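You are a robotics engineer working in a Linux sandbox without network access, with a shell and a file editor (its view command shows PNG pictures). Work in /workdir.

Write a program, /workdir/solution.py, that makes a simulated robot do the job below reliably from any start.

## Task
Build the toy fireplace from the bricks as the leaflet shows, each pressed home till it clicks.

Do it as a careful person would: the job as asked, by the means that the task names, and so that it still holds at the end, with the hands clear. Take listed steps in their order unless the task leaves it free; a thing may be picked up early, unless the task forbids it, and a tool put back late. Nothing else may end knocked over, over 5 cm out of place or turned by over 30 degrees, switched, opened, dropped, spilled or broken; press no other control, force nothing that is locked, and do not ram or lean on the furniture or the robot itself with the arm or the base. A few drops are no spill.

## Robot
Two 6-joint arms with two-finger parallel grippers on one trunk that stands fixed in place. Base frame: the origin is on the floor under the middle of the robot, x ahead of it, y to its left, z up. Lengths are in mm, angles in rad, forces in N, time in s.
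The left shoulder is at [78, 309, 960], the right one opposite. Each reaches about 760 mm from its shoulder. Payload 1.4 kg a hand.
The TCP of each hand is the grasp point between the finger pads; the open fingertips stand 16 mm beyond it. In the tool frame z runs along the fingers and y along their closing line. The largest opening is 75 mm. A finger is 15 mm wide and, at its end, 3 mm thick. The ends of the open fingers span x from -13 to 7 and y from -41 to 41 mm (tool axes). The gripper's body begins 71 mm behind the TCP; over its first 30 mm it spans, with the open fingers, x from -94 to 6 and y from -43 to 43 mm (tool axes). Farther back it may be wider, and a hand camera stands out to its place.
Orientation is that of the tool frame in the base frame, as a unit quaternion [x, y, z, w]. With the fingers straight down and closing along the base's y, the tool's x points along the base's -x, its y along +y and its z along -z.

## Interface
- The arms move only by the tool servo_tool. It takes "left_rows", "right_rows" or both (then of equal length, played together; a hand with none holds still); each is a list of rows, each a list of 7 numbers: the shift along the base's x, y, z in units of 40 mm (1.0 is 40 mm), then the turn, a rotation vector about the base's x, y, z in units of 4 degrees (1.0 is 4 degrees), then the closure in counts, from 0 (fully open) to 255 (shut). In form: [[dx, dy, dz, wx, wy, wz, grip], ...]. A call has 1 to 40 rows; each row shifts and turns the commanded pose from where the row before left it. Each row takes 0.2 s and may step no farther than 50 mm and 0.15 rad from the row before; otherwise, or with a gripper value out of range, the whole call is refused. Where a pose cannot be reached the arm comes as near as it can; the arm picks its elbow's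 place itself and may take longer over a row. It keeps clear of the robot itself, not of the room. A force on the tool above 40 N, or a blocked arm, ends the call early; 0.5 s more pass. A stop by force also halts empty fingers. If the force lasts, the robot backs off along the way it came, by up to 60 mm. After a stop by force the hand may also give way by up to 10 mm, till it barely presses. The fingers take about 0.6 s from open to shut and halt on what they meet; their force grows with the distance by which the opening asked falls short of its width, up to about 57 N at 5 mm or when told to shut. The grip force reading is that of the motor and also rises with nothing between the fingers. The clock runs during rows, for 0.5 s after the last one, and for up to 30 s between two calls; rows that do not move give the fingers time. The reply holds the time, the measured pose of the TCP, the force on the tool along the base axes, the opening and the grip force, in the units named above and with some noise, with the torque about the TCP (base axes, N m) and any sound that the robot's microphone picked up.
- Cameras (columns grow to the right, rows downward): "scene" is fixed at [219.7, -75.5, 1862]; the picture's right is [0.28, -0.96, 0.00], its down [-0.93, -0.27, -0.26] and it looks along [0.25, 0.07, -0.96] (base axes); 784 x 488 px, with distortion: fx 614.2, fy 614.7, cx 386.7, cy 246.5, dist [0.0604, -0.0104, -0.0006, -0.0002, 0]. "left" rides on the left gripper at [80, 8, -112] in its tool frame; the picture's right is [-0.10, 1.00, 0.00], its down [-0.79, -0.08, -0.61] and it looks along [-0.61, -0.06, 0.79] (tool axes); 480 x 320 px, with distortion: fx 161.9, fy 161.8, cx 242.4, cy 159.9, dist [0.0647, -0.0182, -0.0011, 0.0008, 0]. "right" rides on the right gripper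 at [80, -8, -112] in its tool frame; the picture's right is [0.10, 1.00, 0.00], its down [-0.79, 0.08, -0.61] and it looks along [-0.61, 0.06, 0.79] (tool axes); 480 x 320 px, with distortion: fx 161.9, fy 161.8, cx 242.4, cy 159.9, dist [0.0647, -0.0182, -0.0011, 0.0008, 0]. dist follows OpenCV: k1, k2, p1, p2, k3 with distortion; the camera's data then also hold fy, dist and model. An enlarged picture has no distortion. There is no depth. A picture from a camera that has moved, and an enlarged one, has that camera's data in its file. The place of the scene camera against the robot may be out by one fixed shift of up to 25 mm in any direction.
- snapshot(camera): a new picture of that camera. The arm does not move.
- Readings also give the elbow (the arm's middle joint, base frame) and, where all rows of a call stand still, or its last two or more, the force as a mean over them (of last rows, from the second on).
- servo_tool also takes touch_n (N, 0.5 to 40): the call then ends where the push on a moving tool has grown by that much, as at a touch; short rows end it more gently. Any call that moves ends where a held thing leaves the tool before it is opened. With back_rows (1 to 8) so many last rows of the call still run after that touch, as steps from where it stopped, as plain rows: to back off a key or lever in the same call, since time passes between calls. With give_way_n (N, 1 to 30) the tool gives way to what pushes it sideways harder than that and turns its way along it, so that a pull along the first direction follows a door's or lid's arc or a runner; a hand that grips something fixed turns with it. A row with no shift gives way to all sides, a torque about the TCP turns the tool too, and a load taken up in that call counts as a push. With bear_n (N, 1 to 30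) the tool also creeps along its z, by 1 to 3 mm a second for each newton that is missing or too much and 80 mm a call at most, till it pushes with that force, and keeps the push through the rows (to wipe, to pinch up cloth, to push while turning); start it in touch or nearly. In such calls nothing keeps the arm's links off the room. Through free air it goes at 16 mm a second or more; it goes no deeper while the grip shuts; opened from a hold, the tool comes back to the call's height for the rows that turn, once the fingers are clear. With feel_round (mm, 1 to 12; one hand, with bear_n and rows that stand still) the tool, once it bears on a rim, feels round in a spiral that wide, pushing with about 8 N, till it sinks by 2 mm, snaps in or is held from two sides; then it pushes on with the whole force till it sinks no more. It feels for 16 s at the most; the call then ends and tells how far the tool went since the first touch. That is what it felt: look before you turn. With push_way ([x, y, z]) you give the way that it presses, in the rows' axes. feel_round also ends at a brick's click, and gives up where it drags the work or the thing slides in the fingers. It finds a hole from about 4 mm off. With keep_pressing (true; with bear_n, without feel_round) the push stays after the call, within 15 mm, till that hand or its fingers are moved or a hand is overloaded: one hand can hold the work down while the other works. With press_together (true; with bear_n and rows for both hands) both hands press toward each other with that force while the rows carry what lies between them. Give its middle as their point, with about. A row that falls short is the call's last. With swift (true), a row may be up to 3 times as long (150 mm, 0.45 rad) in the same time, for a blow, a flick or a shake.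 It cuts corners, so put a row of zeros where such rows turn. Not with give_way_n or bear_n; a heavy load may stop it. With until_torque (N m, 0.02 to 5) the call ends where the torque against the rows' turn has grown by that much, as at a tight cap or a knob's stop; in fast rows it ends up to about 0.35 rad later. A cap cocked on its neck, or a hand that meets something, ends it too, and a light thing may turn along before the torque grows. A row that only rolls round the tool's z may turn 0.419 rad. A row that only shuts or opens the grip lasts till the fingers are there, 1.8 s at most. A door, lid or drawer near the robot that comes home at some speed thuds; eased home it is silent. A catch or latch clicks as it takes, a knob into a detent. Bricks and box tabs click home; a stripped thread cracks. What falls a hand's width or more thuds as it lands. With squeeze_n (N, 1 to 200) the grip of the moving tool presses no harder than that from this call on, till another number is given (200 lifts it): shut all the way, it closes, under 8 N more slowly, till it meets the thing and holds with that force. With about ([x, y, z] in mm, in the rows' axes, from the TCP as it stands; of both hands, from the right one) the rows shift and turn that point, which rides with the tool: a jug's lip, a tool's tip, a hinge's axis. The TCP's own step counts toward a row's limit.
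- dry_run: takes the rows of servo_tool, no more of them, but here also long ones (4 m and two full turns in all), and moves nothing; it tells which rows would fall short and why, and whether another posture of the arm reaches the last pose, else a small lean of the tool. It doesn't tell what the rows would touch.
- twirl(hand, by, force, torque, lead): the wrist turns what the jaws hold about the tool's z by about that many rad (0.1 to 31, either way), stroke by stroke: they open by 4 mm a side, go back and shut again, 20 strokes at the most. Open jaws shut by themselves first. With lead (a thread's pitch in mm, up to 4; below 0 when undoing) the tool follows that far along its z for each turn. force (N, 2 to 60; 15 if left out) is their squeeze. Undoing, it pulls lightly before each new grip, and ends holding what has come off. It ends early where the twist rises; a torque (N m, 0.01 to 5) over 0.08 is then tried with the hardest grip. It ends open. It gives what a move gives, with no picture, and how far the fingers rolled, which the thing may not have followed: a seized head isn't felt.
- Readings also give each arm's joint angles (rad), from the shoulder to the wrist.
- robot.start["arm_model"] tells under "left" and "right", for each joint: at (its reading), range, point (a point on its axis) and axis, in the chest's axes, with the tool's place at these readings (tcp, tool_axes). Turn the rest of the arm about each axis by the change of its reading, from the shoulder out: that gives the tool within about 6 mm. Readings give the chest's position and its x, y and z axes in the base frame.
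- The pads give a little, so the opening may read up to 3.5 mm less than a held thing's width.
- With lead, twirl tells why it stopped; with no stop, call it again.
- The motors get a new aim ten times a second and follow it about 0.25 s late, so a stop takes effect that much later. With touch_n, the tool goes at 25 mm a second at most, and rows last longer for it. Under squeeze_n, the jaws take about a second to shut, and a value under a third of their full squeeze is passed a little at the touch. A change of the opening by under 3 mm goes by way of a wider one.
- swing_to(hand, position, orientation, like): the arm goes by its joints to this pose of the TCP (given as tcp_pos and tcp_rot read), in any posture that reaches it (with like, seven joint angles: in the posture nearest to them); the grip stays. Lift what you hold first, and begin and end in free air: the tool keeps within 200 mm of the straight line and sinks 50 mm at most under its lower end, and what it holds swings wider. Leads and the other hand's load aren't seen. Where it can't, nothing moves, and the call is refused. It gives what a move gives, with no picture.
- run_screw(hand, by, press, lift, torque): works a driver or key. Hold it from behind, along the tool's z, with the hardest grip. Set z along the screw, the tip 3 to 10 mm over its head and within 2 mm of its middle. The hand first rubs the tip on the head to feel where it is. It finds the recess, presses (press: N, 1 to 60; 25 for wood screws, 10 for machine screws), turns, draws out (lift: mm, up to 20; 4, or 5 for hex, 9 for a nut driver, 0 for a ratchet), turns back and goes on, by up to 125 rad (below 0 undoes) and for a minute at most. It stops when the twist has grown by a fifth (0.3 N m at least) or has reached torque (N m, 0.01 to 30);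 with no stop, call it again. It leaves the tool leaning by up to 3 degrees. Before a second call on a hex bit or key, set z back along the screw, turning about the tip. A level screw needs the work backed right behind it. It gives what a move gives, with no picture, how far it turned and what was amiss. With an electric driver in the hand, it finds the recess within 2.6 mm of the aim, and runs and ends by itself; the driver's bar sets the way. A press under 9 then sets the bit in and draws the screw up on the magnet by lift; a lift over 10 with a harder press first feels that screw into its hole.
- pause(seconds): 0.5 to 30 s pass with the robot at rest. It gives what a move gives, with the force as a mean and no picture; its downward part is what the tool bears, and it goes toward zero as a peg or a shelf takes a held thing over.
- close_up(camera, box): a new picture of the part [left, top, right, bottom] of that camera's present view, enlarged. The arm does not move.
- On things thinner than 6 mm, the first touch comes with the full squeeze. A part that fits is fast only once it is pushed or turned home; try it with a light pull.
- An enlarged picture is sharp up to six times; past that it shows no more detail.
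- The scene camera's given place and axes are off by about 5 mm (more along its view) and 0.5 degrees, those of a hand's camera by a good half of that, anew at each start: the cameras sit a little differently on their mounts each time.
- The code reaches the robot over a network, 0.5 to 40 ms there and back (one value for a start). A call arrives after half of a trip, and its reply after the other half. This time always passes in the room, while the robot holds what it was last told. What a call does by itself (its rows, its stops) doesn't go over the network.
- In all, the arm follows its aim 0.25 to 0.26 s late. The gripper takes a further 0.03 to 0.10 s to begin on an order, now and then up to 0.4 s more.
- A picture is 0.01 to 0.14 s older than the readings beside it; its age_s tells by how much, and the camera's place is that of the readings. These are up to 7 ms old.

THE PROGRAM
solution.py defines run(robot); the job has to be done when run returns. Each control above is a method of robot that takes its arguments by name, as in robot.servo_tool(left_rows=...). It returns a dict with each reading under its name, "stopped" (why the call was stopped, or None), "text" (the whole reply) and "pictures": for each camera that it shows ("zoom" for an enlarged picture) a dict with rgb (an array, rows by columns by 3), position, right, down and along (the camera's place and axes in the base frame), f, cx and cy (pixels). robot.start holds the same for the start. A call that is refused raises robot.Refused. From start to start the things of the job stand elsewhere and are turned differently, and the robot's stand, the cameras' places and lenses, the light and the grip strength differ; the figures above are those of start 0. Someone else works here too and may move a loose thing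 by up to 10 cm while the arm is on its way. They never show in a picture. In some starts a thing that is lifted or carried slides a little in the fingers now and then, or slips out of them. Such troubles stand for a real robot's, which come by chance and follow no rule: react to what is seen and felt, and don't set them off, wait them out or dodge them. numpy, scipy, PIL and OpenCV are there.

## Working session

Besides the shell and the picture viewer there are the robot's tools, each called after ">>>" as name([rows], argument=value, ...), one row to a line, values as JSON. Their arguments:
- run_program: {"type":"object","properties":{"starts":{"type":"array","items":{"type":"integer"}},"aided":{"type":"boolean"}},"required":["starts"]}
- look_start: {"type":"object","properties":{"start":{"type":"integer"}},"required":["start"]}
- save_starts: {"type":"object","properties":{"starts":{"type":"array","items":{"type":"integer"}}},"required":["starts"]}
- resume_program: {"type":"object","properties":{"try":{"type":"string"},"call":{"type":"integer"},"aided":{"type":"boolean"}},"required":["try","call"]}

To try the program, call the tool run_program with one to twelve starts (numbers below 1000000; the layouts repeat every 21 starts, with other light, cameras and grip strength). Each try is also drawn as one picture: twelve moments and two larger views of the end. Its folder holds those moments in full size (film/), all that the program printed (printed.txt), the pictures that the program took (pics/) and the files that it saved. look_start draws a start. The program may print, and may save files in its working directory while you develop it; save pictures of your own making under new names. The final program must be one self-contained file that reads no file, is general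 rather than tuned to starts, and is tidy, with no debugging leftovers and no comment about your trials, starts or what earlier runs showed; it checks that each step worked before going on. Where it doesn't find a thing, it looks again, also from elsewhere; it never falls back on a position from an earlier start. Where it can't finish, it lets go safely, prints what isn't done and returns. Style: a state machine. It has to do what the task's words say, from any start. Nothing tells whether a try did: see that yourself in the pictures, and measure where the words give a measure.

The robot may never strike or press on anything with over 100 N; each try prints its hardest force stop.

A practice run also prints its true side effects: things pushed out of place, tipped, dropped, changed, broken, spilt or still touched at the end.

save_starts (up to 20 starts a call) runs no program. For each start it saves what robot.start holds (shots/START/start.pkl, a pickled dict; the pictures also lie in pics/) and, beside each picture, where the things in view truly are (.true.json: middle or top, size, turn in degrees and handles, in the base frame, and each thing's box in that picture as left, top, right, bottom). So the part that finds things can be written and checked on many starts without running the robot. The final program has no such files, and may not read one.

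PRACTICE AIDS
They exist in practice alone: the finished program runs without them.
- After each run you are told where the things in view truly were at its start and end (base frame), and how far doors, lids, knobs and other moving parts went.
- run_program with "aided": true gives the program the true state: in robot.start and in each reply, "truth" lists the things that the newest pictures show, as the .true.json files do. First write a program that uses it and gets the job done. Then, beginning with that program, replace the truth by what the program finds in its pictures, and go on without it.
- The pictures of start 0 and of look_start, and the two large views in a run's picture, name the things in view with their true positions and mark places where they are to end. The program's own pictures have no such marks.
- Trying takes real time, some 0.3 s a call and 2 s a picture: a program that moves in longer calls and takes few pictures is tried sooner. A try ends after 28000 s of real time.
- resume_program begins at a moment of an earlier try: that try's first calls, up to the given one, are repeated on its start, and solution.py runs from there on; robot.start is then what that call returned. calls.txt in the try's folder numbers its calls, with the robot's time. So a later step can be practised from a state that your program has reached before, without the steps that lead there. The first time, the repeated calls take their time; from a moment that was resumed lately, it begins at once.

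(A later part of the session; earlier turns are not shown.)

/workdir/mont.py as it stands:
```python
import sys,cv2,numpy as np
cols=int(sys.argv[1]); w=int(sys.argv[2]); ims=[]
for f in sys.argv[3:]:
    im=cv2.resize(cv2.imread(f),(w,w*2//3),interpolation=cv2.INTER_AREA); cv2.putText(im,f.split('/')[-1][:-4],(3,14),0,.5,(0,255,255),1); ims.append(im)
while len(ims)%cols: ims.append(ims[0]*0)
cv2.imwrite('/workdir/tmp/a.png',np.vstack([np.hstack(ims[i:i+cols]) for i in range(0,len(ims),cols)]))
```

>>> run_program(starts=[56,57,58,59,60,61,62,63,64,65,66,67])

```text
start 56: the program ran to its end; ended at 941 s after 620 calls; force stops 0; side effects: none; picture: runs/035_start56/film.png
truly, at the start (base frame, mm): green base plate middle [489.0, -51.0, 745.0], turned -96.0 degrees; black one-by-four brick middle [601.0, 87.0, 752.0], turned -166.0 degrees; black one-by-four brick middle [603.0, -194.0, 752.0], turned -23.0 degrees; orange two-by-two sloped brick middle [444.0, -195.0, 752.0], turned 41.0 degrees; beige two-by-three building plate middle [366.0, -247.0, 745.0], turned 143.0 degrees; beige two-by-three building plate middle [346.0, -509.0, 745.0], turned 18.0 degrees; red two-by-two brick middle [410.0, 150.0, 752.0], turned -68.0 degrees; red two-by-two brick middle [378.0, 32.0, 752.0], turned 118.0 degrees; red two-by-two brick middle [486.0, 98.0, 752.0], turned 170.0 degrees; red two-by-two brick middle [554.0, -566.0, 752.0], turned -105.0 degrees; white two-by-six arch brick middle [465.0, -429.0, 752.0], turned -115.0 degrees; white one-by-two brick middle [589.0, -499.0, 752.0], turned 97.0 degrees; white one-by-two brick middle [340.0, 224.0, 752.0], turned -170.0 degrees; brown two-by-four building plate middle [363.0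, -129.0, 745.0], turned -39.0 degrees; brown two-by-four building plate middle [466.0, 183.0, 745.0], turned -85.0 degrees; grey two-by-two sloped brick middle [434.0, -286.0, 752.0], turned 145.0 degrees
truly, at the end (base frame, mm): green base plate middle [459.0, -65.0, 745.0], turned -82.0 degrees; black one-by-four brick middle [419.0, -71.0, 777.0], turned 98.0 degrees; black one-by-four brick middle [419.0, -71.0, 758.0], turned 98.0 degrees; orange two-by-two sloped brick middle [443.0, -67.0, 758.0], turned 8.0 degrees; beige two-by-three building plate middle [472.0, -39.0, 752.0], turned 98.0 degrees; beige two-by-three building plate middle [478.0, -87.0, 752.0], turned -82.0 degrees; red two-by-two brick middle [450.0, -115.0, 777.0], turned -82.0 degrees; red two-by-two brick middle [450.0, -115.0, 758.0], turned 98.0 degrees; red two-by-two brick middle [437.0, -20.0, 758.0], turned -172.0 degrees; red two-by-two brick middle [437.0, -20.0, 777.0], turned 8.0 degrees; white two-by-six arch brick middle [443.0, -67.0, 796.0], turned -82.0 degrees; white one-by-two brick middle [451.0, -123.0, 796.0], turned -172.0 degrees; white one-by-two brick middle [435.0, -12.0, 797.0], turned -172.0 degrees; brown two-by-four building plate middle [448.0, -99.0, 809.0], turned 98.0 degrees; brown two-by-four building plate middle [439.0, -36.0, 809.0], turned -82.0 degrees; grey two-by-two sloped brick middle [445.0, -83.0, 822.0], turned -82.0 degrees
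The fireplace is built.

start 57: the program ran to its end; ended at 1092 s after 710 calls; force stops 0; side effects: none; picture: runs/035_start57/film.png
truly, at the start (base frame, mm): green base plate middle [592.0, -96.0, 745.0], turned -174.0 degrees; black one-by-four brick middle [367.0, -181.0, 752.0], turned 100.0 degrees; black one-by-four brick middle [533.0, -300.0, 752.0], turned -56.0 degrees; orange two-by-two sloped brick middle [390.0, -536.0, 752.0], turned -106.0 degrees; beige two-by-three building plate middle [416.0, 65.0, 745.0], turned -59.0 degrees; beige two-by-three building plate middle [554.0, -379.0, 745.0], turned 18.0 degrees; red two-by-two brick middle [493.0, 23.0, 752.0], turned -21.0 degrees; red two-by-two brick middle [466.0, 274.0, 752.0], turned -119.0 degrees; red two-by-two brick middle [589.0, 267.0, 752.0], turned -72.0 degrees; red two-by-two brick middle [574.0, -206.0, 752.0], turned -113.0 degrees; white two-by-six arch brick middle [409.0, -277.0, 752.0], turned 143.0 degrees; white one-by-two brick middle [543.0, -532.0, 752.0], turned 19.0 degrees; white one-by-two brick middle [481.0, 333.0, 752.0], turned 145.0 degrees; brown two-by-four building plate middle [615.0, 339.0, 745.0], turned 116.0 degrees; brown two-by-four building plate middle [639.0, 108.0, 745.0], turned -141.0 degrees; grey two-by-two sloped brick middle [650.0, -281.0, 752.0], turned -159.0 degrees
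truly, at the end (base frame, mm): green base plate middle [437.0, -70.0, 745.0], turned -175.0 degrees; black one-by-four brick middle [441.0, -109.0, 777.0], turned -175.0 degrees; black one-by-four brick middle [441.0, -110.0, 758.0], turned 5.0 degrees; orange two-by-two sloped brick middle [439.0, -86.0, 758.0], turned 95.0 degrees; beige two-by-three building plate middle [412.0, -56.0, 752.0], turned -175.0 degrees; beige two-by-three building plate middle [460.0, -52.0, 752.0], turned 5.0 degrees; red two-by-two brick middle [391.0, -90.0, 758.0], turned -85.0 degrees; red two-by-two brick middle [487.0, -81.0, 777.0], turned 5.0 degrees; red two-by-two brick middle [391.0, -90.0, 777.0], turned 5.0 degrees; red two-by-two brick middle [487.0, -81.0, 758.0], turned 5.0 degrees; white two-by-six arch brick middle [439.0, -86.0, 797.0], turned -175.0 degrees; white one-by-two brick middle [495.0, -81.0, 797.0], turned 95.0 degrees; white one-by-two brick middle [383.0, -91.0, 797.0], turned -85.0 degrees; brown two-by-four building plate middle [471.0, -83.0, 809.0], turned -175.0 degrees; brown two-by-four building plate middle [407.0, -88.0, 809.0], turned 5.0 degrees; grey two-by-two sloped brick middle [455.0, -84.0, 822.0], turned 5.0 degrees
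PICK: the black 1x4 brick is not where it was
The fireplace is built.

start 58: the program ran to its end; ended at 1198 s after 797 calls; force stops 0; side effects: none; picture: runs/035_start58/film.png
truly, at the start (base frame, mm): green base plate middle [664.0, -100.0, 745.0], turned 77.0 degrees; black one-by-four brick middle [483.0, -26.0, 752.0], turned -138.0 degrees; black one-by-four brick middle [539.0, -283.0, 752.0], turned 5.0 degrees; orange two-by-two sloped brick middle [663.0, -259.0, 752.0], turned -76.0 degrees; beige two-by-three building plate middle [430.0, 387.0, 745.0], turned -54.0 degrees; beige two-by-three building plate middle [455.0, -236.0, 745.0], turned 122.0 degrees; red two-by-two brick middle [621.0, 68.0, 752.0], turned -171.0 degrees; red two-by-two brick middle [600.0, 205.0, 752.0], turned 156.0 degrees; red two-by-two brick middle [627.0, 275.0, 752.0], turned -110.0 degrees; red two-by-two brick middle [724.0, -401.0, 752.0], turned 136.0 degrees; white two-by-six arch brick middle [449.0, -117.0, 752.0], turned 24.0 degrees; white one-by-two brick middle [470.0, -381.0, 752.0], turned 122.0 degrees; white one-by-two brick middle [450.0, 238.0, 752.0], turned 42.0 degrees; brown two-by-four building plate middle [528.0, 291.0, 745.0], turned 167.0 degrees; brown two-by-four building plate middle [503.0, 86.0, 745.0], turned -80.0 degrees; grey two-by-two sloped brick middle [533.0, -498.0, 752.0], turned 130.0 degrees
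truly, at the end (base frame, mm): green base plate middle [485.0, -153.0, 745.0], turned 121.0 degrees; black one-by-four brick middle [520.0, -132.0, 777.0], turned 121.0 degrees; black one-by-four brick middle [520.0, -132.0, 758.0], turned -59.0 degrees; orange two-by-two sloped brick middle [499.0, -145.0, 758.0], turned -149.0 degrees; beige two-by-three building plate middle [484.0, -182.0, 752.0], turned 121.0 degrees; beige two-by-three building plate middle [459.0, -140.0, 752.0], turned 121.0 degrees; red two-by-two brick middle [524.0, -186.0, 777.0], turned -149.0 degrees; red two-by-two brick middle [474.0, -103.0, 758.0], turned 121.0 degrees; red two-by-two brick middle [524.0, -186.0, 758.0], turned 121.0 degrees; red two-by-two brick middle [474.0, -103.0, 777.0], turned -149.0 degrees; white two-by-six arch brick middle [499.0, -145.0, 796.0], turned -59.0 degrees; white one-by-two brick middle [528.0, -193.0, 797.0], turned -149.0 degrees; white one-by-two brick middle [470.0, -97.0, 796.0], turned 31.0 degrees; brown two-by-four building plate middle [516.0, -172.0, 809.0], turned 121.0 degrees; brown two-by-four building plate middle [483.0, -117.0, 809.0], turned 121.0 degrees; grey two-by-two sloped brick middle [491.0, -131.0, 822.0], turned 121.0 degrees
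The fireplace is built.

start 59: the program ran to its end; ended at 1071 s after 705 calls; force stops 1, the hardest at 40 N; side effects: none; picture: runs/035_start59/film.png
truly, at the start (base frame, mm): green base plate middle [531.0, -120.0, 745.0], turned -89.0 degrees; black one-by-four brick middle [607.0, 83.0, 752.0], turned 88.0 degrees; black one-by-four brick middle [411.0, -502.0, 752.0], turned -81.0 degrees; orange two-by-two sloped brick middle [461.0, -319.0, 752.0], turned 139.0 degrees; beige two-by-three building plate middle [392.0, 70.0, 745.0], turned -95.0 degrees; beige two-by-three building plate middle [371.0, -419.0, 745.0], turned 155.0 degrees; red two-by-two brick middle [452.0, 227.0, 752.0], turned 135.0 degrees; red two-by-two brick middle [603.0, -3.0, 752.0], turned 28.0 degrees; red two-by-two brick middle [421.0, -89.0, 752.0], turned -10.0 degrees; red two-by-two brick middle [639.0, -181.0, 752.0], turned -70.0 degrees; white two-by-six arch brick middle [637.0, -295.0, 752.0], turned 161.0 degrees; white one-by-two brick middle [615.0, -453.0, 752.0], turned 167.0 degrees; white one-by-two brick middle [448.0, -35.0, 752.0], turned -162.0 degrees; brown two-by-four building plate middle [609.0, 315.0, 745.0], turned -96.0 degrees; brown two-by-four building plate middle [510.0, 100.0, 745.0], turned -146.0 degrees; grey two-by-two sloped brick middle [459.0, -545.0, 752.0], turned -178.0 degrees
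truly, at the end (base frame, mm): green base plate middle [491.0, -171.0, 745.0], turned -91.0 degrees; black one-by-four brick middle [531.0, -172.0, 777.0], turned 89.0 degrees; black one-by-four brick middle [531.0, -172.0, 758.0], turned -91.0 degrees; orange two-by-two sloped brick middle [507.0, -171.0, 758.0], turned 179.0 degrees; beige two-by-three building plate middle [474.0, -195.0, 752.0], turned 89.0 degrees; beige two-by-three building plate middle [475.0, -147.0, 752.0], turned -91.0 degrees; red two-by-two brick middle [506.0, -219.0, 758.0], turned 89.0 degrees; red two-by-two brick middle [506.0, -219.0, 777.0], turned -91.0 degrees; red two-by-two brick middle [508.0, -123.0, 758.0], turned 89.0 degrees; red two-by-two brick middle [508.0, -123.0, 777.0], turned -91.0 degrees; white two-by-six arch brick middle [507.0, -171.0, 797.0], turned 89.0 degrees; white one-by-two brick middle [506.0, -227.0, 797.0], turned -1.0 degrees; white one-by-two brick middle [508.0, -115.0, 797.0], turned -1.0 degrees; brown two-by-four building plate middle [507.0, -203.0, 809.0], turned -91.0 degrees; brown two-by-four building plate middle [508.0, -139.0, 809.0], turned -91.0 degrees; grey two-by-two sloped brick middle [507.0, -187.0, 822.0], turned -91.0 degrees
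SEAT: stopped in row 1 (right hand): the force on the tool passed its limit at 40 N (the readings are from after the stop); the commanded pose is now the measured one
The fireplace is built.

start 60: the program ran to its end; ended at 954 s after 642 calls; force stops 0; side effects: none; picture: runs/035_start60/film.png
truly, at the start (base frame, mm): green base plate middle [396.0, 24.0, 745.0], turned 168.0 degrees; black one-by-four brick middle [555.0, 98.0, 752.0], turned -146.0 degrees; black one-by-four brick middle [660.0, -296.0, 752.0], turned -53.0 degrees; orange two-by-two sloped brick middle [434.0, -222.0, 752.0], turned -8.0 degrees; beige two-by-three building plate middle [562.0, 297.0, 745.0], turned -149.0 degrees; beige two-by-three building plate middle [376.0, -232.0, 745.0], turned 86.0 degrees; red two-by-two brick middle [510.0, 193.0, 752.0], turned -166.0 degrees; red two-by-two brick middle [585.0, 161.0, 752.0], turned 96.0 degrees; red two-by-two brick middle [343.0, 250.0, 752.0], turned -125.0 degrees; red two-by-two brick middle [477.0, -125.0, 752.0], turned -40.0 degrees; white two-by-six arch brick middle [367.0, -394.0, 752.0], turned 155.0 degrees; white one-by-two brick middle [540.0, -104.0, 752.0], turned -27.0 degrees; white one-by-two brick middle [414.0, 343.0, 752.0], turned -47.0 degrees; brown two-by-four building plate middle [594.0, 381.0, 745.0], turned -107.0 degrees; brown two-by-four building plate middle [356.0, 160.0, 745.0], turned -55.0 degrees; grey two-by-two sloped brick middle [398.0, -95.0, 752.0], turned 133.0 degrees
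truly, at the end (base frame, mm): green base plate middle [395.0, 23.0, 745.0], turned 166.0 degrees; black one-by-four brick middle [405.0, 62.0, 758.0], turned 166.0 degrees; black one-by-four brick middle [405.0, 62.0, 777.0], turned 167.0 degrees; orange two-by-two sloped brick middle [399.0, 38.0, 758.0], turned -104.0 degrees; beige two-by-three building plate middle [415.0, 2.0, 752.0], turned 166.0 degrees; beige two-by-three building plate middle [368.0, 13.0, 752.0], turned 166.0 degrees; red two-by-two brick middle [352.0, 50.0, 758.0], turned 76.0 degrees; red two-by-two brick middle [446.0, 27.0, 777.0], turned -104.0 degrees; red two-by-two brick middle [446.0, 27.0, 758.0], turned -103.0 degrees; red two-by-two brick middle [352.0, 50.0, 777.0], turned 167.0 degrees; white two-by-six arch brick middle [399.0, 38.0, 796.0], turned 166.0 degrees; white one-by-two brick middle [344.0, 51.0, 797.0], turned -103.0 degrees; white one-by-two brick middle [453.0, 25.0, 796.0], turned -104.0 degrees; brown two-by-four building plate middle [368.0, 46.0, 809.0], turned -14.0 degrees; brown two-by-four building plate middle [430.0, 31.0, 809.0], turned -13.0 degrees; grey two-by-two sloped brick middle [383.0, 42.0, 822.0], turned 166.0 degrees
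The fireplace is built.

start 61: the program ran to its end; ended at 1278 s after 796 calls; force stops 0; side effects: none; picture: runs/035_start61/film.png
truly, at the start (base frame, mm): green base plate middle [472.0, 76.0, 745.0], turned 42.0 degrees; black one-by-four brick middle [671.0, 154.0, 752.0], turned -140.0 degrees; black one-by-four brick middle [500.0, -82.0, 752.0], turned -77.0 degrees; orange two-by-two sloped brick middle [401.0, -151.0, 752.0], turned 77.0 degrees; beige two-by-three building plate middle [750.0, 368.0, 745.0], turned 138.0 degrees; beige two-by-three building plate middle [568.0, -417.0, 745.0], turned -16.0 degrees; red two-by-two brick middle [506.0, 476.0, 752.0], turned 72.0 degrees; red two-by-two brick middle [633.0, 265.0, 752.0], turned 53.0 degrees; red two-by-two brick middle [639.0, 70.0, 752.0], turned -8.0 degrees; red two-by-two brick middle [561.0, -337.0, 752.0], turned 75.0 degrees; white two-by-six arch brick middle [581.0, -158.0, 752.0], turned -53.0 degrees; white one-by-two brick middle [427.0, -470.0, 752.0], turned -166.0 degrees; white one-by-two brick middle [549.0, 266.0, 752.0], turned -30.0 degrees; brown two-by-four building plate middle [534.0, 338.0, 745.0], turned -3.0 degrees; brown two-by-four building plate middle [464.0, 237.0, 745.0], turned -169.0 degrees; grey two-by-two sloped brick middle [411.0, -256.0, 752.0], turned -172.0 degrees
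truly, at the end (base frame, mm): green base plate middle [467.0, 74.0, 745.0], turned 42.0 degrees; black one-by-four brick middle [494.0, 45.0, 758.0], turned 42.0 degrees; black one-by-four brick middle [494.0, 45.0, 777.0], turned -138.0 degrees; orange two-by-two sloped brick middle [478.0, 63.0, 758.0], turned 132.0 degrees; beige two-by-three building plate middle [474.0, 102.0, 752.0], turned 42.0 degrees; beige two-by-three building plate middle [438.0, 70.0, 752.0], turned 42.0 degrees; red two-by-two brick middle [513.0, 95.0, 777.0], turned 132.0 degrees; red two-by-two brick middle [442.0, 30.0, 777.0], turned 42.0 degrees; red two-by-two brick middle [513.0, 95.0, 758.0], turned -48.0 degrees; red two-by-two brick middle [442.0, 30.0, 758.0], turned -48.0 degrees; white two-by-six arch brick middle [478.0, 63.0, 796.0], turned 42.0 degrees; white one-by-two brick middle [436.0, 25.0, 797.0], turned -48.0 degrees; white one-by-two brick middle [519.0, 100.0, 796.0], turned -48.0 degrees; brown two-by-four building plate middle [454.0, 41.0, 809.0], turned -138.0 degrees; brown two-by-four building plate middle [501.0, 84.0, 809.0], turned 42.0 degrees; grey two-by-two sloped brick middle [489.0, 73.0, 822.0], turned 42.0 degrees
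RAKE: the black 1x4 brick is not where it was
The fireplace is built.

start 62: the program ran to its end; ended at 1141 s after 767 calls; force stops 0; side effects: none; picture: runs/035_start62/film.png
truly, at the start (base frame, mm): green base plate middle [490.0, -156.0, 745.0], turned -97.0 degrees; black one-by-four brick middle [353.0, -135.0, 752.0], turned -160.0 degrees; black one-by-four brick middle [612.0, -346.0, 752.0], turned -70.0 degrees; orange two-by-two sloped brick middle [409.0, -307.0, 752.0], turned 13.0 degrees; beige two-by-three building plate middle [566.0, -15.0, 745.0], turned -28.0 degrees; beige two-by-three building plate middle [350.0, -239.0, 745.0], turned 72.0 degrees; red two-by-two brick middle [464.0, 117.0, 752.0], turned -99.0 degrees; red two-by-two brick middle [391.0, -71.0, 752.0], turned 121.0 degrees; red two-by-two brick middle [380.0, 71.0, 752.0], turned -152.0 degrees; red two-by-two brick middle [331.0, -529.0, 752.0], turned 7.0 degrees; white two-by-six arch brick middle [302.0, -372.0, 752.0], turned -86.0 degrees; white one-by-two brick middle [611.0, -217.0, 752.0], turned 79.0 degrees; white one-by-two brick middle [416.0, 217.0, 752.0], turned -127.0 degrees; brown two-by-four building plate middle [486.0, -2.0, 745.0], turned 13.0 degrees; brown two-by-four building plate middle [611.0, -131.0, 745.0], turned -7.0 degrees; grey two-by-two sloped brick middle [445.0, -392.0, 752.0], turned -92.0 degrees
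truly, at the end (base frame, mm): green base plate middle [493.0, -144.0, 745.0], turned -94.0 degrees; black one-by-four brick middle [453.0, -142.0, 758.0], turned -94.0 degrees; black one-by-four brick middle [453.0, -142.0, 777.0], turned 86.0 degrees; orange two-by-two sloped brick middle [477.0, -143.0, 758.0], turned -4.0 degrees; beige two-by-three building plate middle [508.0, -170.0, 752.0], turned -94.0 degrees; beige two-by-three building plate middle [511.0, -122.0, 752.0], turned 86.0 degrees; red two-by-two brick middle [481.0, -95.0, 777.0], turned -4.0 degrees; red two-by-two brick middle [474.0, -191.0, 758.0], turned 86.0 degrees; red two-by-two brick middle [481.0, -95.0, 758.0], turned 176.0 degrees; red two-by-two brick middle [474.0, -191.0, 777.0], turned 86.0 degrees; white two-by-six arch brick middle [478.0, -143.0, 797.0], turned -94.0 degrees; white one-by-two brick middle [474.0, -199.0, 797.0], turned 176.0 degrees; white one-by-two brick middle [482.0, -87.0, 796.0], turned 176.0 degrees; brown two-by-four building plate middle [475.0, -175.0, 809.0], turned 86.0 degrees; brown two-by-four building plate middle [480.0, -111.0, 809.0], turned 86.0 degrees; grey two-by-two sloped brick middle [477.0, -159.0, 822.0], turned -94.0 degrees
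The fireplace is built.

start 63: the program ran to its end; ended at 1242 s after 793 calls; force stops 0; side effects: none; picture: runs/035_start63/film.png
truly, at the start (base frame, mm): green base plate middle [513.0, -189.0, 745.0], turned 11.0 degrees; black one-by-four brick middle [440.0, 114.0, 752.0], turned 2.0 degrees; black one-by-four brick middle [504.0, -386.0, 752.0], turned 1.0 degrees; orange two-by-two sloped brick middle [650.0, -438.0, 752.0], turned -59.0 degrees; beige two-by-three building plate middle [674.0, -12.0, 745.0], turned 171.0 degrees; beige two-by-three building plate middle [436.0, -562.0, 745.0], turned 89.0 degrees; red two-by-two brick middle [426.0, 19.0, 752.0], turned 54.0 degrees; red two-by-two brick middle [413.0, 202.0, 752.0], turned -71.0 degrees; red two-by-two brick middle [575.0, -72.0, 752.0], turned -59.0 degrees; red two-by-two brick middle [544.0, -483.0, 752.0], turned 84.0 degrees; white two-by-six arch brick middle [624.0, -349.0, 752.0], turned -61.0 degrees; white one-by-two brick middle [376.0, -468.0, 752.0], turned -131.0 degrees; white one-by-two brick middle [545.0, 119.0, 752.0], turned 24.0 degrees; brown two-by-four building plate middle [535.0, 255.0, 745.0], turned -16.0 degrees; brown two-by-four building plate middle [618.0, 272.0, 745.0], turned 74.0 degrees; grey two-by-two sloped brick middle [480.0, -432.0, 752.0], turned -125.0 degrees
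truly, at the end (base frame, mm): green base plate middle [454.0, -201.0, 745.0], turned 11.0 degrees; black one-by-four brick middle [461.0, -240.0, 777.0], turned 11.0 degrees; black one-by-four brick middle [461.0, -241.0, 758.0], turned 11.0 degrees; orange two-by-two sloped brick middle [457.0, -217.0, 758.0], turned 101.0 degrees; beige two-by-three building plate middle [474.0, -181.0, 752.0], turned -169.0 degrees; beige two-by-three building plate middle [427.0, -190.0, 752.0], turned 11.0 degrees; red two-by-two brick middle [504.0, -208.0, 758.0], turned -169.0 degrees; red two-by-two brick middle [504.0, -208.0, 777.0], turned -79.0 degrees; red two-by-two brick middle [410.0, -226.0, 777.0], turned 101.0 degrees; red two-by-two brick middle [410.0, -226.0, 758.0], turned 101.0 degrees; white two-by-six arch brick middle [457.0, -217.0, 796.0], turned -169.0 degrees; white one-by-two brick middle [402.0, -228.0, 797.0], turned 101.0 degrees; white one-by-two brick middle [512.0, -207.0, 797.0], turned -79.0 degrees; brown two-by-four building plate middle [488.0, -211.0, 809.0], turned -169.0 degrees; brown two-by-four building plate middle [426.0, -223.0, 809.0], turned -169.0 degrees; grey two-by-two sloped brick middle [441.0, -220.0, 822.0], turned -169.0 degrees
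The fireplace is built.

start 64: the program ran to its end; ended at 1019 s after 679 calls; force stops 0; side effects: none; picture: runs/035_start64/film.png
truly, at the start (base frame, mm): green base plate middle [524.0, -258.0, 745.0], turned -167.0 degrees; black one-by-four brick middle [374.0, 268.0, 752.0], turned 6.0 degrees; black one-by-four brick middle [410.0, -378.0, 752.0], turned -111.0 degrees; orange two-by-two sloped brick middle [472.0, -659.0, 752.0], turned 0.0 degrees; beige two-by-three building plate middle [566.0, 19.0, 745.0], turned -16.0 degrees; beige two-by-three building plate middle [580.0, -463.0, 745.0], turned 5.0 degrees; red two-by-two brick middle [469.0, 183.0, 752.0], turned -135.0 degrees; red two-by-two brick middle [412.0, -21.0, 752.0], turned 85.0 degrees; red two-by-two brick middle [408.0, 52.0, 752.0], turned 20.0 degrees; red two-by-two brick middle [587.0, -378.0, 752.0], turned -105.0 degrees; white two-by-six arch brick middle [347.0, -509.0, 752.0], turned 83.0 degrees; white one-by-two brick middle [376.0, -304.0, 752.0], turned -18.0 degrees; white one-by-two brick middle [559.0, -65.0, 752.0], turned 48.0 degrees; brown two-by-four building plate middle [375.0, -237.0, 745.0], turned -152.0 degrees; brown two-by-four building plate middle [503.0, -131.0, 745.0], turned 84.0 degrees; grey two-by-two sloped brick middle [494.0, -501.0, 752.0], turned -179.0 degrees
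truly, at the end (base frame, mm): green base plate middle [536.0, -243.0, 745.0], turned -166.0 degrees; black one-by-four brick middle [527.0, -205.0, 777.0], turned 14.0 degrees; black one-by-four brick middle [526.0, -205.0, 758.0], turned 14.0 degrees; orange two-by-two sloped brick middle [532.0, -228.0, 758.0], turned -76.0 degrees; beige two-by-three building plate middle [563.0, -253.0, 752.0], turned 14.0 degrees; beige two-by-three building plate middle [517.0, -265.0, 752.0], turned -166.0 degrees; red two-by-two brick middle [579.0, -216.0, 777.0], turned -166.0 degrees; red two-by-two brick middle [486.0, -239.0, 758.0], turned 14.0 degrees; red two-by-two brick middle [579.0, -216.0, 758.0], turned 14.0 degrees; red two-by-two brick middle [486.0, -239.0, 777.0], turned -76.0 degrees; white two-by-six arch brick middle [532.0, -228.0, 797.0], turned -166.0 degrees; white one-by-two brick middle [478.0, -241.0, 797.0], turned 104.0 degrees; white one-by-two brick middle [587.0, -214.0, 797.0], turned -76.0 degrees; brown two-by-four building plate middle [563.0, -220.0, 809.0], turned -166.0 degrees; brown two-by-four building plate middle [501.0, -236.0, 809.0], turned 14.0 degrees; grey two-by-two sloped brick middle [517.0, -232.0, 822.0], turned -166.0 degrees
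The fireplace is built.

start 65: the program ran to its end; ended at 1161 s after 753 calls; force stops 0; side effects: none; picture: runs/035_start65/film.png
truly, at the start (base frame, mm): green base plate middle [531.0, -170.0, 745.0], turned -89.0 degrees; black one-by-four brick middle [405.0, 37.0, 752.0], turned 88.0 degrees; black one-by-four brick middle [539.0, -359.0, 752.0], turned -106.0 degrees; orange two-by-two sloped brick middle [475.0, -375.0, 752.0], turned 86.0 degrees; beige two-by-three building plate middle [491.0, -30.0, 745.0], turned 4.0 degrees; beige two-by-three building plate middle [423.0, -45.0, 745.0], turned 90.0 degrees; red two-by-two brick middle [708.0, 96.0, 752.0], turned -79.0 degrees; red two-by-two brick middle [463.0, 301.0, 752.0], turned -17.0 degrees; red two-by-two brick middle [590.0, 37.0, 752.0], turned 1.0 degrees; red two-by-two brick middle [621.0, -210.0, 752.0], turned 72.0 degrees; white two-by-six arch brick middle [371.0, -365.0, 752.0], turned -115.0 degrees; white one-by-two brick middle [381.0, -262.0, 752.0], turned 137.0 degrees; white one-by-two brick middle [650.0, -35.0, 752.0], turned -167.0 degrees; brown two-by-four building plate middle [426.0, 214.0, 745.0], turned -38.0 degrees; brown two-by-four building plate middle [406.0, -151.0, 745.0], turned -64.0 degrees; grey two-by-two sloped brick middle [454.0, -485.0, 752.0], turned -26.0 degrees
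truly, at the end (base frame, mm): green base plate middle [498.0, -170.0, 745.0], turned -92.0 degrees; black one-by-four brick middle [538.0, -171.0, 777.0], turned -92.0 degrees; black one-by-four brick middle [538.0, -171.0, 758.0], turned -92.0 degrees; orange two-by-two sloped brick middle [514.0, -170.0, 758.0], turned 178.0 degrees; beige two-by-three building plate middle [481.0, -193.0, 752.0], turned -92.0 degrees; beige two-by-three building plate middle [483.0, -145.0, 752.0], turned 88.0 degrees; red two-by-two brick middle [512.0, -218.0, 777.0], turned -2.0 degrees; red two-by-two brick middle [512.0, -218.0, 758.0], turned -92.0 degrees; red two-by-two brick middle [515.0, -122.0, 777.0], turned -92.0 degrees; red two-by-two brick middle [515.0, -122.0, 758.0], turned 88.0 degrees; white two-by-six arch brick middle [514.0, -170.0, 796.0], turned -92.0 degrees; white one-by-two brick middle [516.0, -114.0, 796.0], turned -2.0 degrees; white one-by-two brick middle [512.0, -226.0, 796.0], turned -2.0 degrees; brown two-by-four building plate middle [513.0, -202.0, 809.0], turned 88.0 degrees; brown two-by-four building plate middle [515.0, -138.0, 809.0], turned -92.0 degrees; grey two-by-two sloped brick middle [514.0, -154.0, 822.0], turned 88.0 degrees
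The fireplace is built.

start 66: the program ran to its end; ended at 1119 s after 733 calls; force stops 0; side effects: none; picture: runs/035_start66/film.png
truly, at the start (base frame, mm): green base plate middle [506.0, -114.0, 745.0], turned 97.0 degrees; black one-by-four brick middle [689.0, 91.0, 752.0], turned 13.0 degrees; black one-by-four brick middle [404.0, -231.0, 752.0], turned -67.0 degrees; orange two-by-two sloped brick middle [374.0, -543.0, 752.0], turned 51.0 degrees; beige two-by-three building plate middle [562.0, 113.0, 745.0], turned 146.0 degrees; beige two-by-three building plate middle [504.0, -548.0, 745.0], turned 65.0 degrees; red two-by-two brick middle [485.0, 170.0, 752.0], turned -47.0 degrees; red two-by-two brick middle [569.0, 216.0, 752.0], turned -173.0 degrees; red two-by-two brick middle [557.0, 299.0, 752.0], turned -21.0 degrees; red two-by-two brick middle [425.0, -426.0, 752.0], turned -35.0 degrees; white two-by-six arch brick middle [540.0, -313.0, 752.0], turned -160.0 degrees; white one-by-two brick middle [397.0, -155.0, 752.0], turned -112.0 degrees; white one-by-two brick middle [408.0, -85.0, 752.0], turned 168.0 degrees; brown two-by-four building plate middle [466.0, 247.0, 745.0], turned -80.0 degrees; brown two-by-four building plate middle [608.0, -36.0, 745.0], turned -105.0 degrees; grey two-by-two sloped brick middle [417.0, -364.0, 752.0], turned -104.0 degrees
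truly, at the end (base frame, mm): green base plate middle [498.0, -121.0, 745.0], turned 96.0 degrees; black one-by-four brick middle [538.0, -117.0, 777.0], turned -84.0 degrees; black one-by-four brick middle [538.0, -117.0, 758.0], turned -84.0 degrees; orange two-by-two sloped brick middle [514.0, -120.0, 758.0], turned -174.0 degrees; beige two-by-three building plate middle [480.0, -99.0, 752.0], turned -84.0 degrees; beige two-by-three building plate middle [485.0, -147.0, 752.0], turned 96.0 degrees; red two-by-two brick middle [519.0, -167.0, 758.0], turned -84.0 degrees; red two-by-two brick middle [509.0, -72.0, 777.0], turned -174.0 degrees; red two-by-two brick middle [519.0, -167.0, 777.0], turned -84.0 degrees; red two-by-two brick middle [509.0, -72.0, 758.0], turned 6.0 degrees; white two-by-six arch brick middle [514.0, -120.0, 796.0], turned 96.0 degrees; white one-by-two brick middle [508.0, -64.0, 796.0], turned -174.0 degrees; white one-by-two brick middle [520.0, -175.0, 796.0], turned 6.0 degrees; brown two-by-four building plate middle [517.0, -151.0, 809.0], turned -84.0 degrees; brown two-by-four building plate middle [511.0, -88.0, 809.0], turned -84.0 degrees; grey two-by-two sloped brick middle [516.0, -136.0, 822.0], turned -84.0 degrees
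PICK: the black 1x4 brick is not where it was
The fireplace is built.

start 67: the program ran to its end; ended at 1009 s after 665 calls; force stops 0; side effects: none; picture: runs/035_start67/film.png
truly, at the start (base frame, mm): green base plate middle [402.0, 6.0, 745.0], turned 176.0 degrees; black one-by-four brick middle [260.0, 360.0, 752.0], turned 132.0 degrees; black one-by-four brick middle [287.0, -416.0, 752.0], turned 55.0 degrees; orange two-by-two sloped brick middle [262.0, -335.0, 752.0], turned -6.0 degrees; beige two-by-three building plate middle [476.0, 154.0, 745.0], turned 92.0 degrees; beige two-by-three building plate middle [438.0, -117.0, 745.0], turned -73.0 degrees; red two-by-two brick middle [262.0, 171.0, 752.0], turned -134.0 degrees; red two-by-two brick middle [578.0, 263.0, 752.0], turned 104.0 degrees; red two-by-two brick middle [544.0, 363.0, 752.0], turned 102.0 degrees; red two-by-two brick middle [400.0, -246.0, 752.0], turned -154.0 degrees; white two-by-six arch brick middle [511.0, -244.0, 752.0], turned -171.0 degrees; white one-by-two brick middle [558.0, -74.0, 752.0], turned 167.0 degrees; white one-by-two brick middle [523.0, 220.0, 752.0], turned 51.0 degrees; brown two-by-four building plate middle [275.0, 432.0, 745.0], turned -11.0 degrees; brown two-by-four building plate middle [357.0, 225.0, 745.0], turned -61.0 degrees; grey two-by-two sloped brick middle [278.0, -68.0, 752.0], turned -97.0 degrees
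truly, at the end (base frame, mm): green base plate middle [412.0, 6.0, 745.0], turned 179.0 degrees; black one-by-four brick middle [413.0, 46.0, 758.0], turned 179.0 degrees; orange two-by-two sloped brick middle [413.0, 22.0, 758.0], turned -91.0 degrees; beige two-by-three building plate middle [388.0, -9.0, 752.0], turned -1.0 degrees; beige two-by-three building plate middle [436.0, -10.0, 752.0], turned 179.0 degrees; red two-by-two brick middle [461.0, 21.0, 758.0], turned 89.0 degrees; red two-by-two brick middle [365.0, 23.0, 777.0], turned -91.0 degrees; red two-by-two brick middle [365.0, 23.0, 758.0], turned -91.0 degrees; red two-by-two brick middle [461.0, 21.0, 777.0], turned 179.0 degrees; white two-by-six arch brick middle [413.0, 22.0, 796.0], turned 179.0 degrees; white one-by-two brick middle [469.0, 21.0, 797.0], turned 89.0 degrees; white one-by-two brick middle [357.0, 23.0, 797.0], turned -91.0 degrees; brown two-by-four building plate middle [445.0, 22.0, 809.0], turned -1.0 degrees; brown two-by-four building plate middle [381.0, 23.0, 809.0], turned -1.0 degrees; grey two-by-two sloped brick middle [397.0, 23.0, 822.0], turned 179.0 degrees; grey two-by-two sloped brick middle [429.0, 22.0, 822.0], turned -1.0 degrees
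The fireplace is built.
```

```bash
cd /workdir; ls runs/035_start67 runs/035_start67/film; ls runs/035_start67/pics | wc -l; ls runs/035_start67/pics | tail -8
```

```text
runs/035_start67:
calls.txt
film
film.png
pics
printed.txt
solution.py

runs/035_start67/film:
00_0s.png
01_35s.png
02_73s.png
03_103s.png
04_148s.png
05_224s.png
06_319s.png
07_449s.png
08_627s.png
09_735s.png
10_865s.png
11_1009s.png
586
709_zoom.json
709_zoom.png
714_zoom.json
714_zoom.png
716_zoom.json
716_zoom.png
718_zoom.json
718_zoom.png
```

```bash
cd /workdir && ./py mont.py 4 490 $(for s in 56 57 58 59 60 61 62 63 64 65 66 67; do ls runs/035_start$s/pics/*_zoom.png | sort -V | tail -2; done)
```

```text
(no output)
```

View /workdir/tmp/a.png

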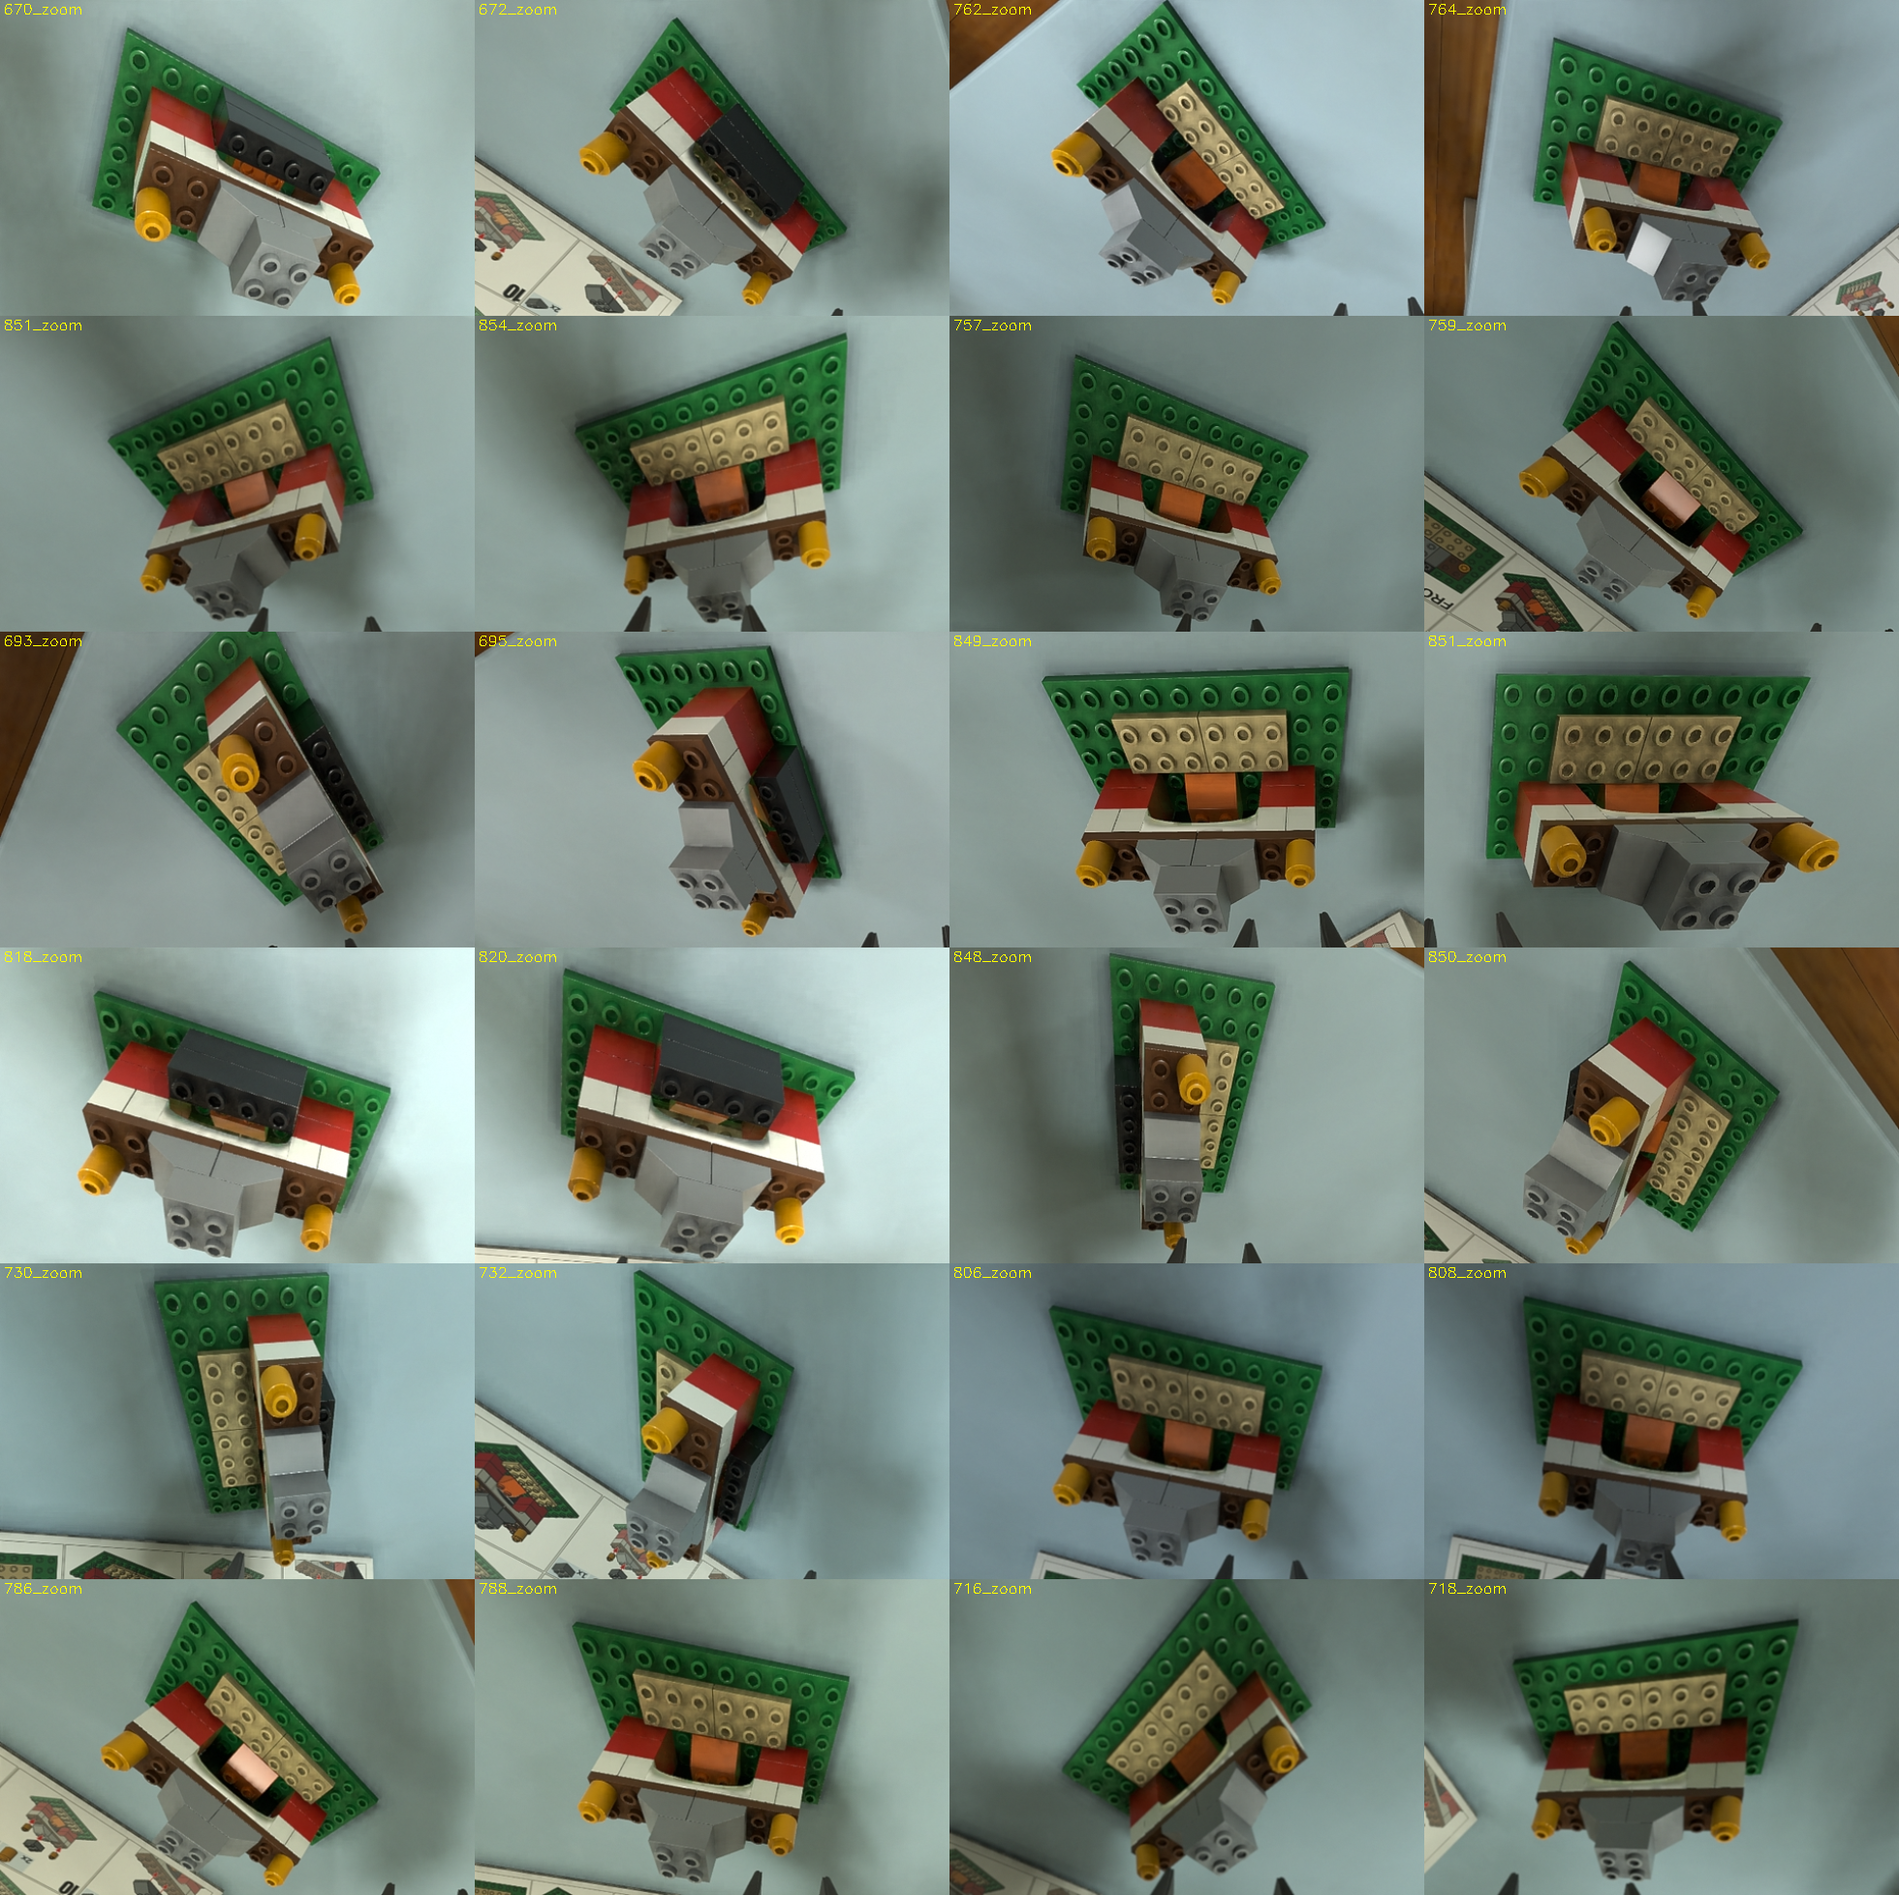

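View /workdir/runs/035_start67/film.png

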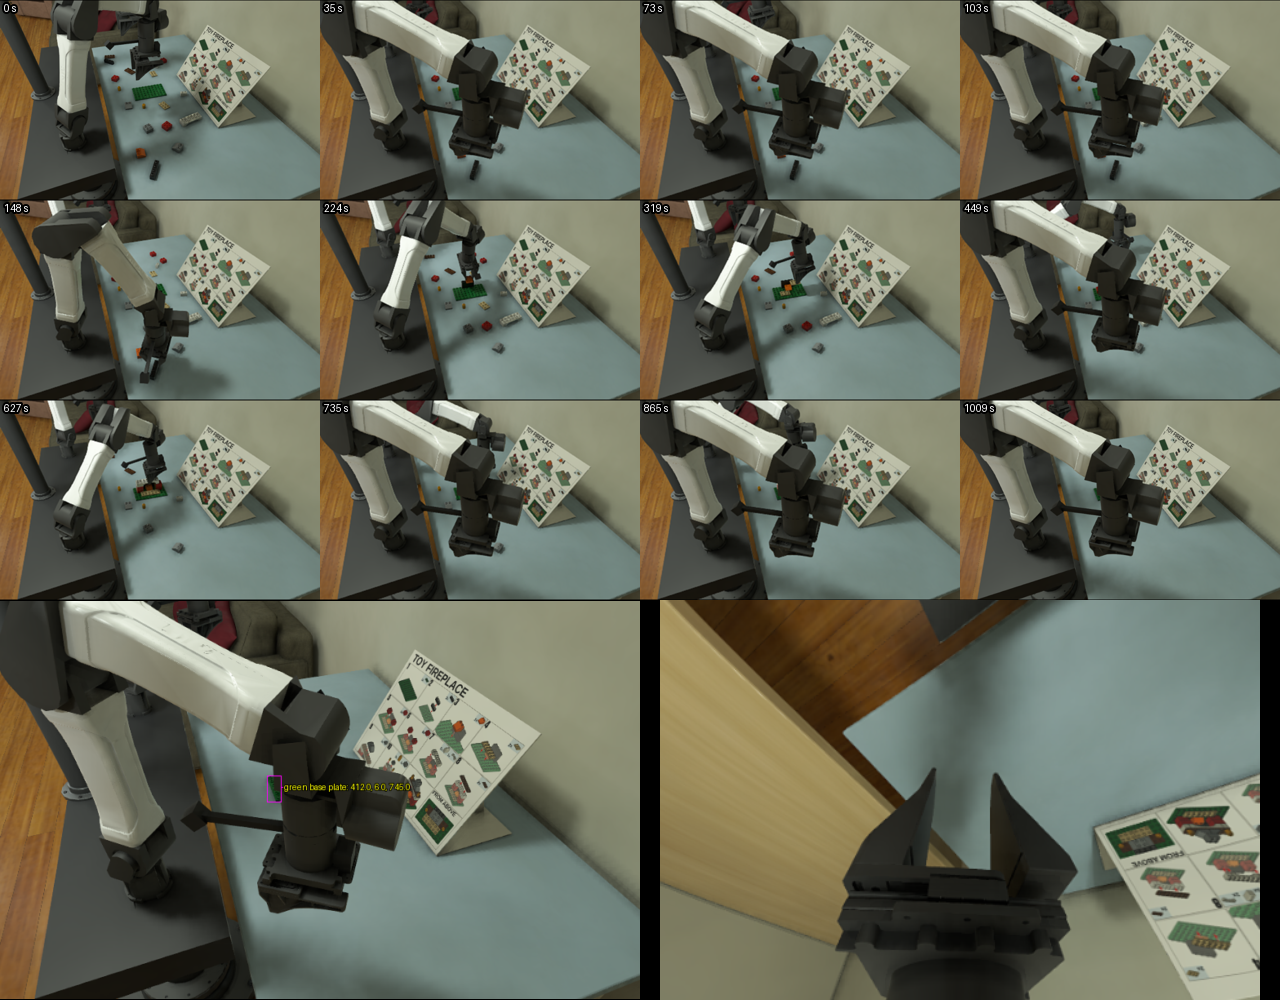

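```bash
cd /workdir && head -5 runs/035_start59/calls.txt | cut -c1-300; grep -n -i "stop\|force" runs/035_start59/calls.txt | cut -c1-300 | head; grep -c -i click runs/035_start67/calls.txt
```

```text
1 3.7 s servo_tool
2 6.0 s servo_tool
3 6.1 s close_up
4 6.1 s close_up
5 9.9 s servo_tool
0
```

```bash
cd /workdir && ./py mont.py 6 320 $(ls runs/035_start67/pics/*_zoom.png | sort -V | tail -72 | awk 'NR%2==0')
```

```text
(no output)
```

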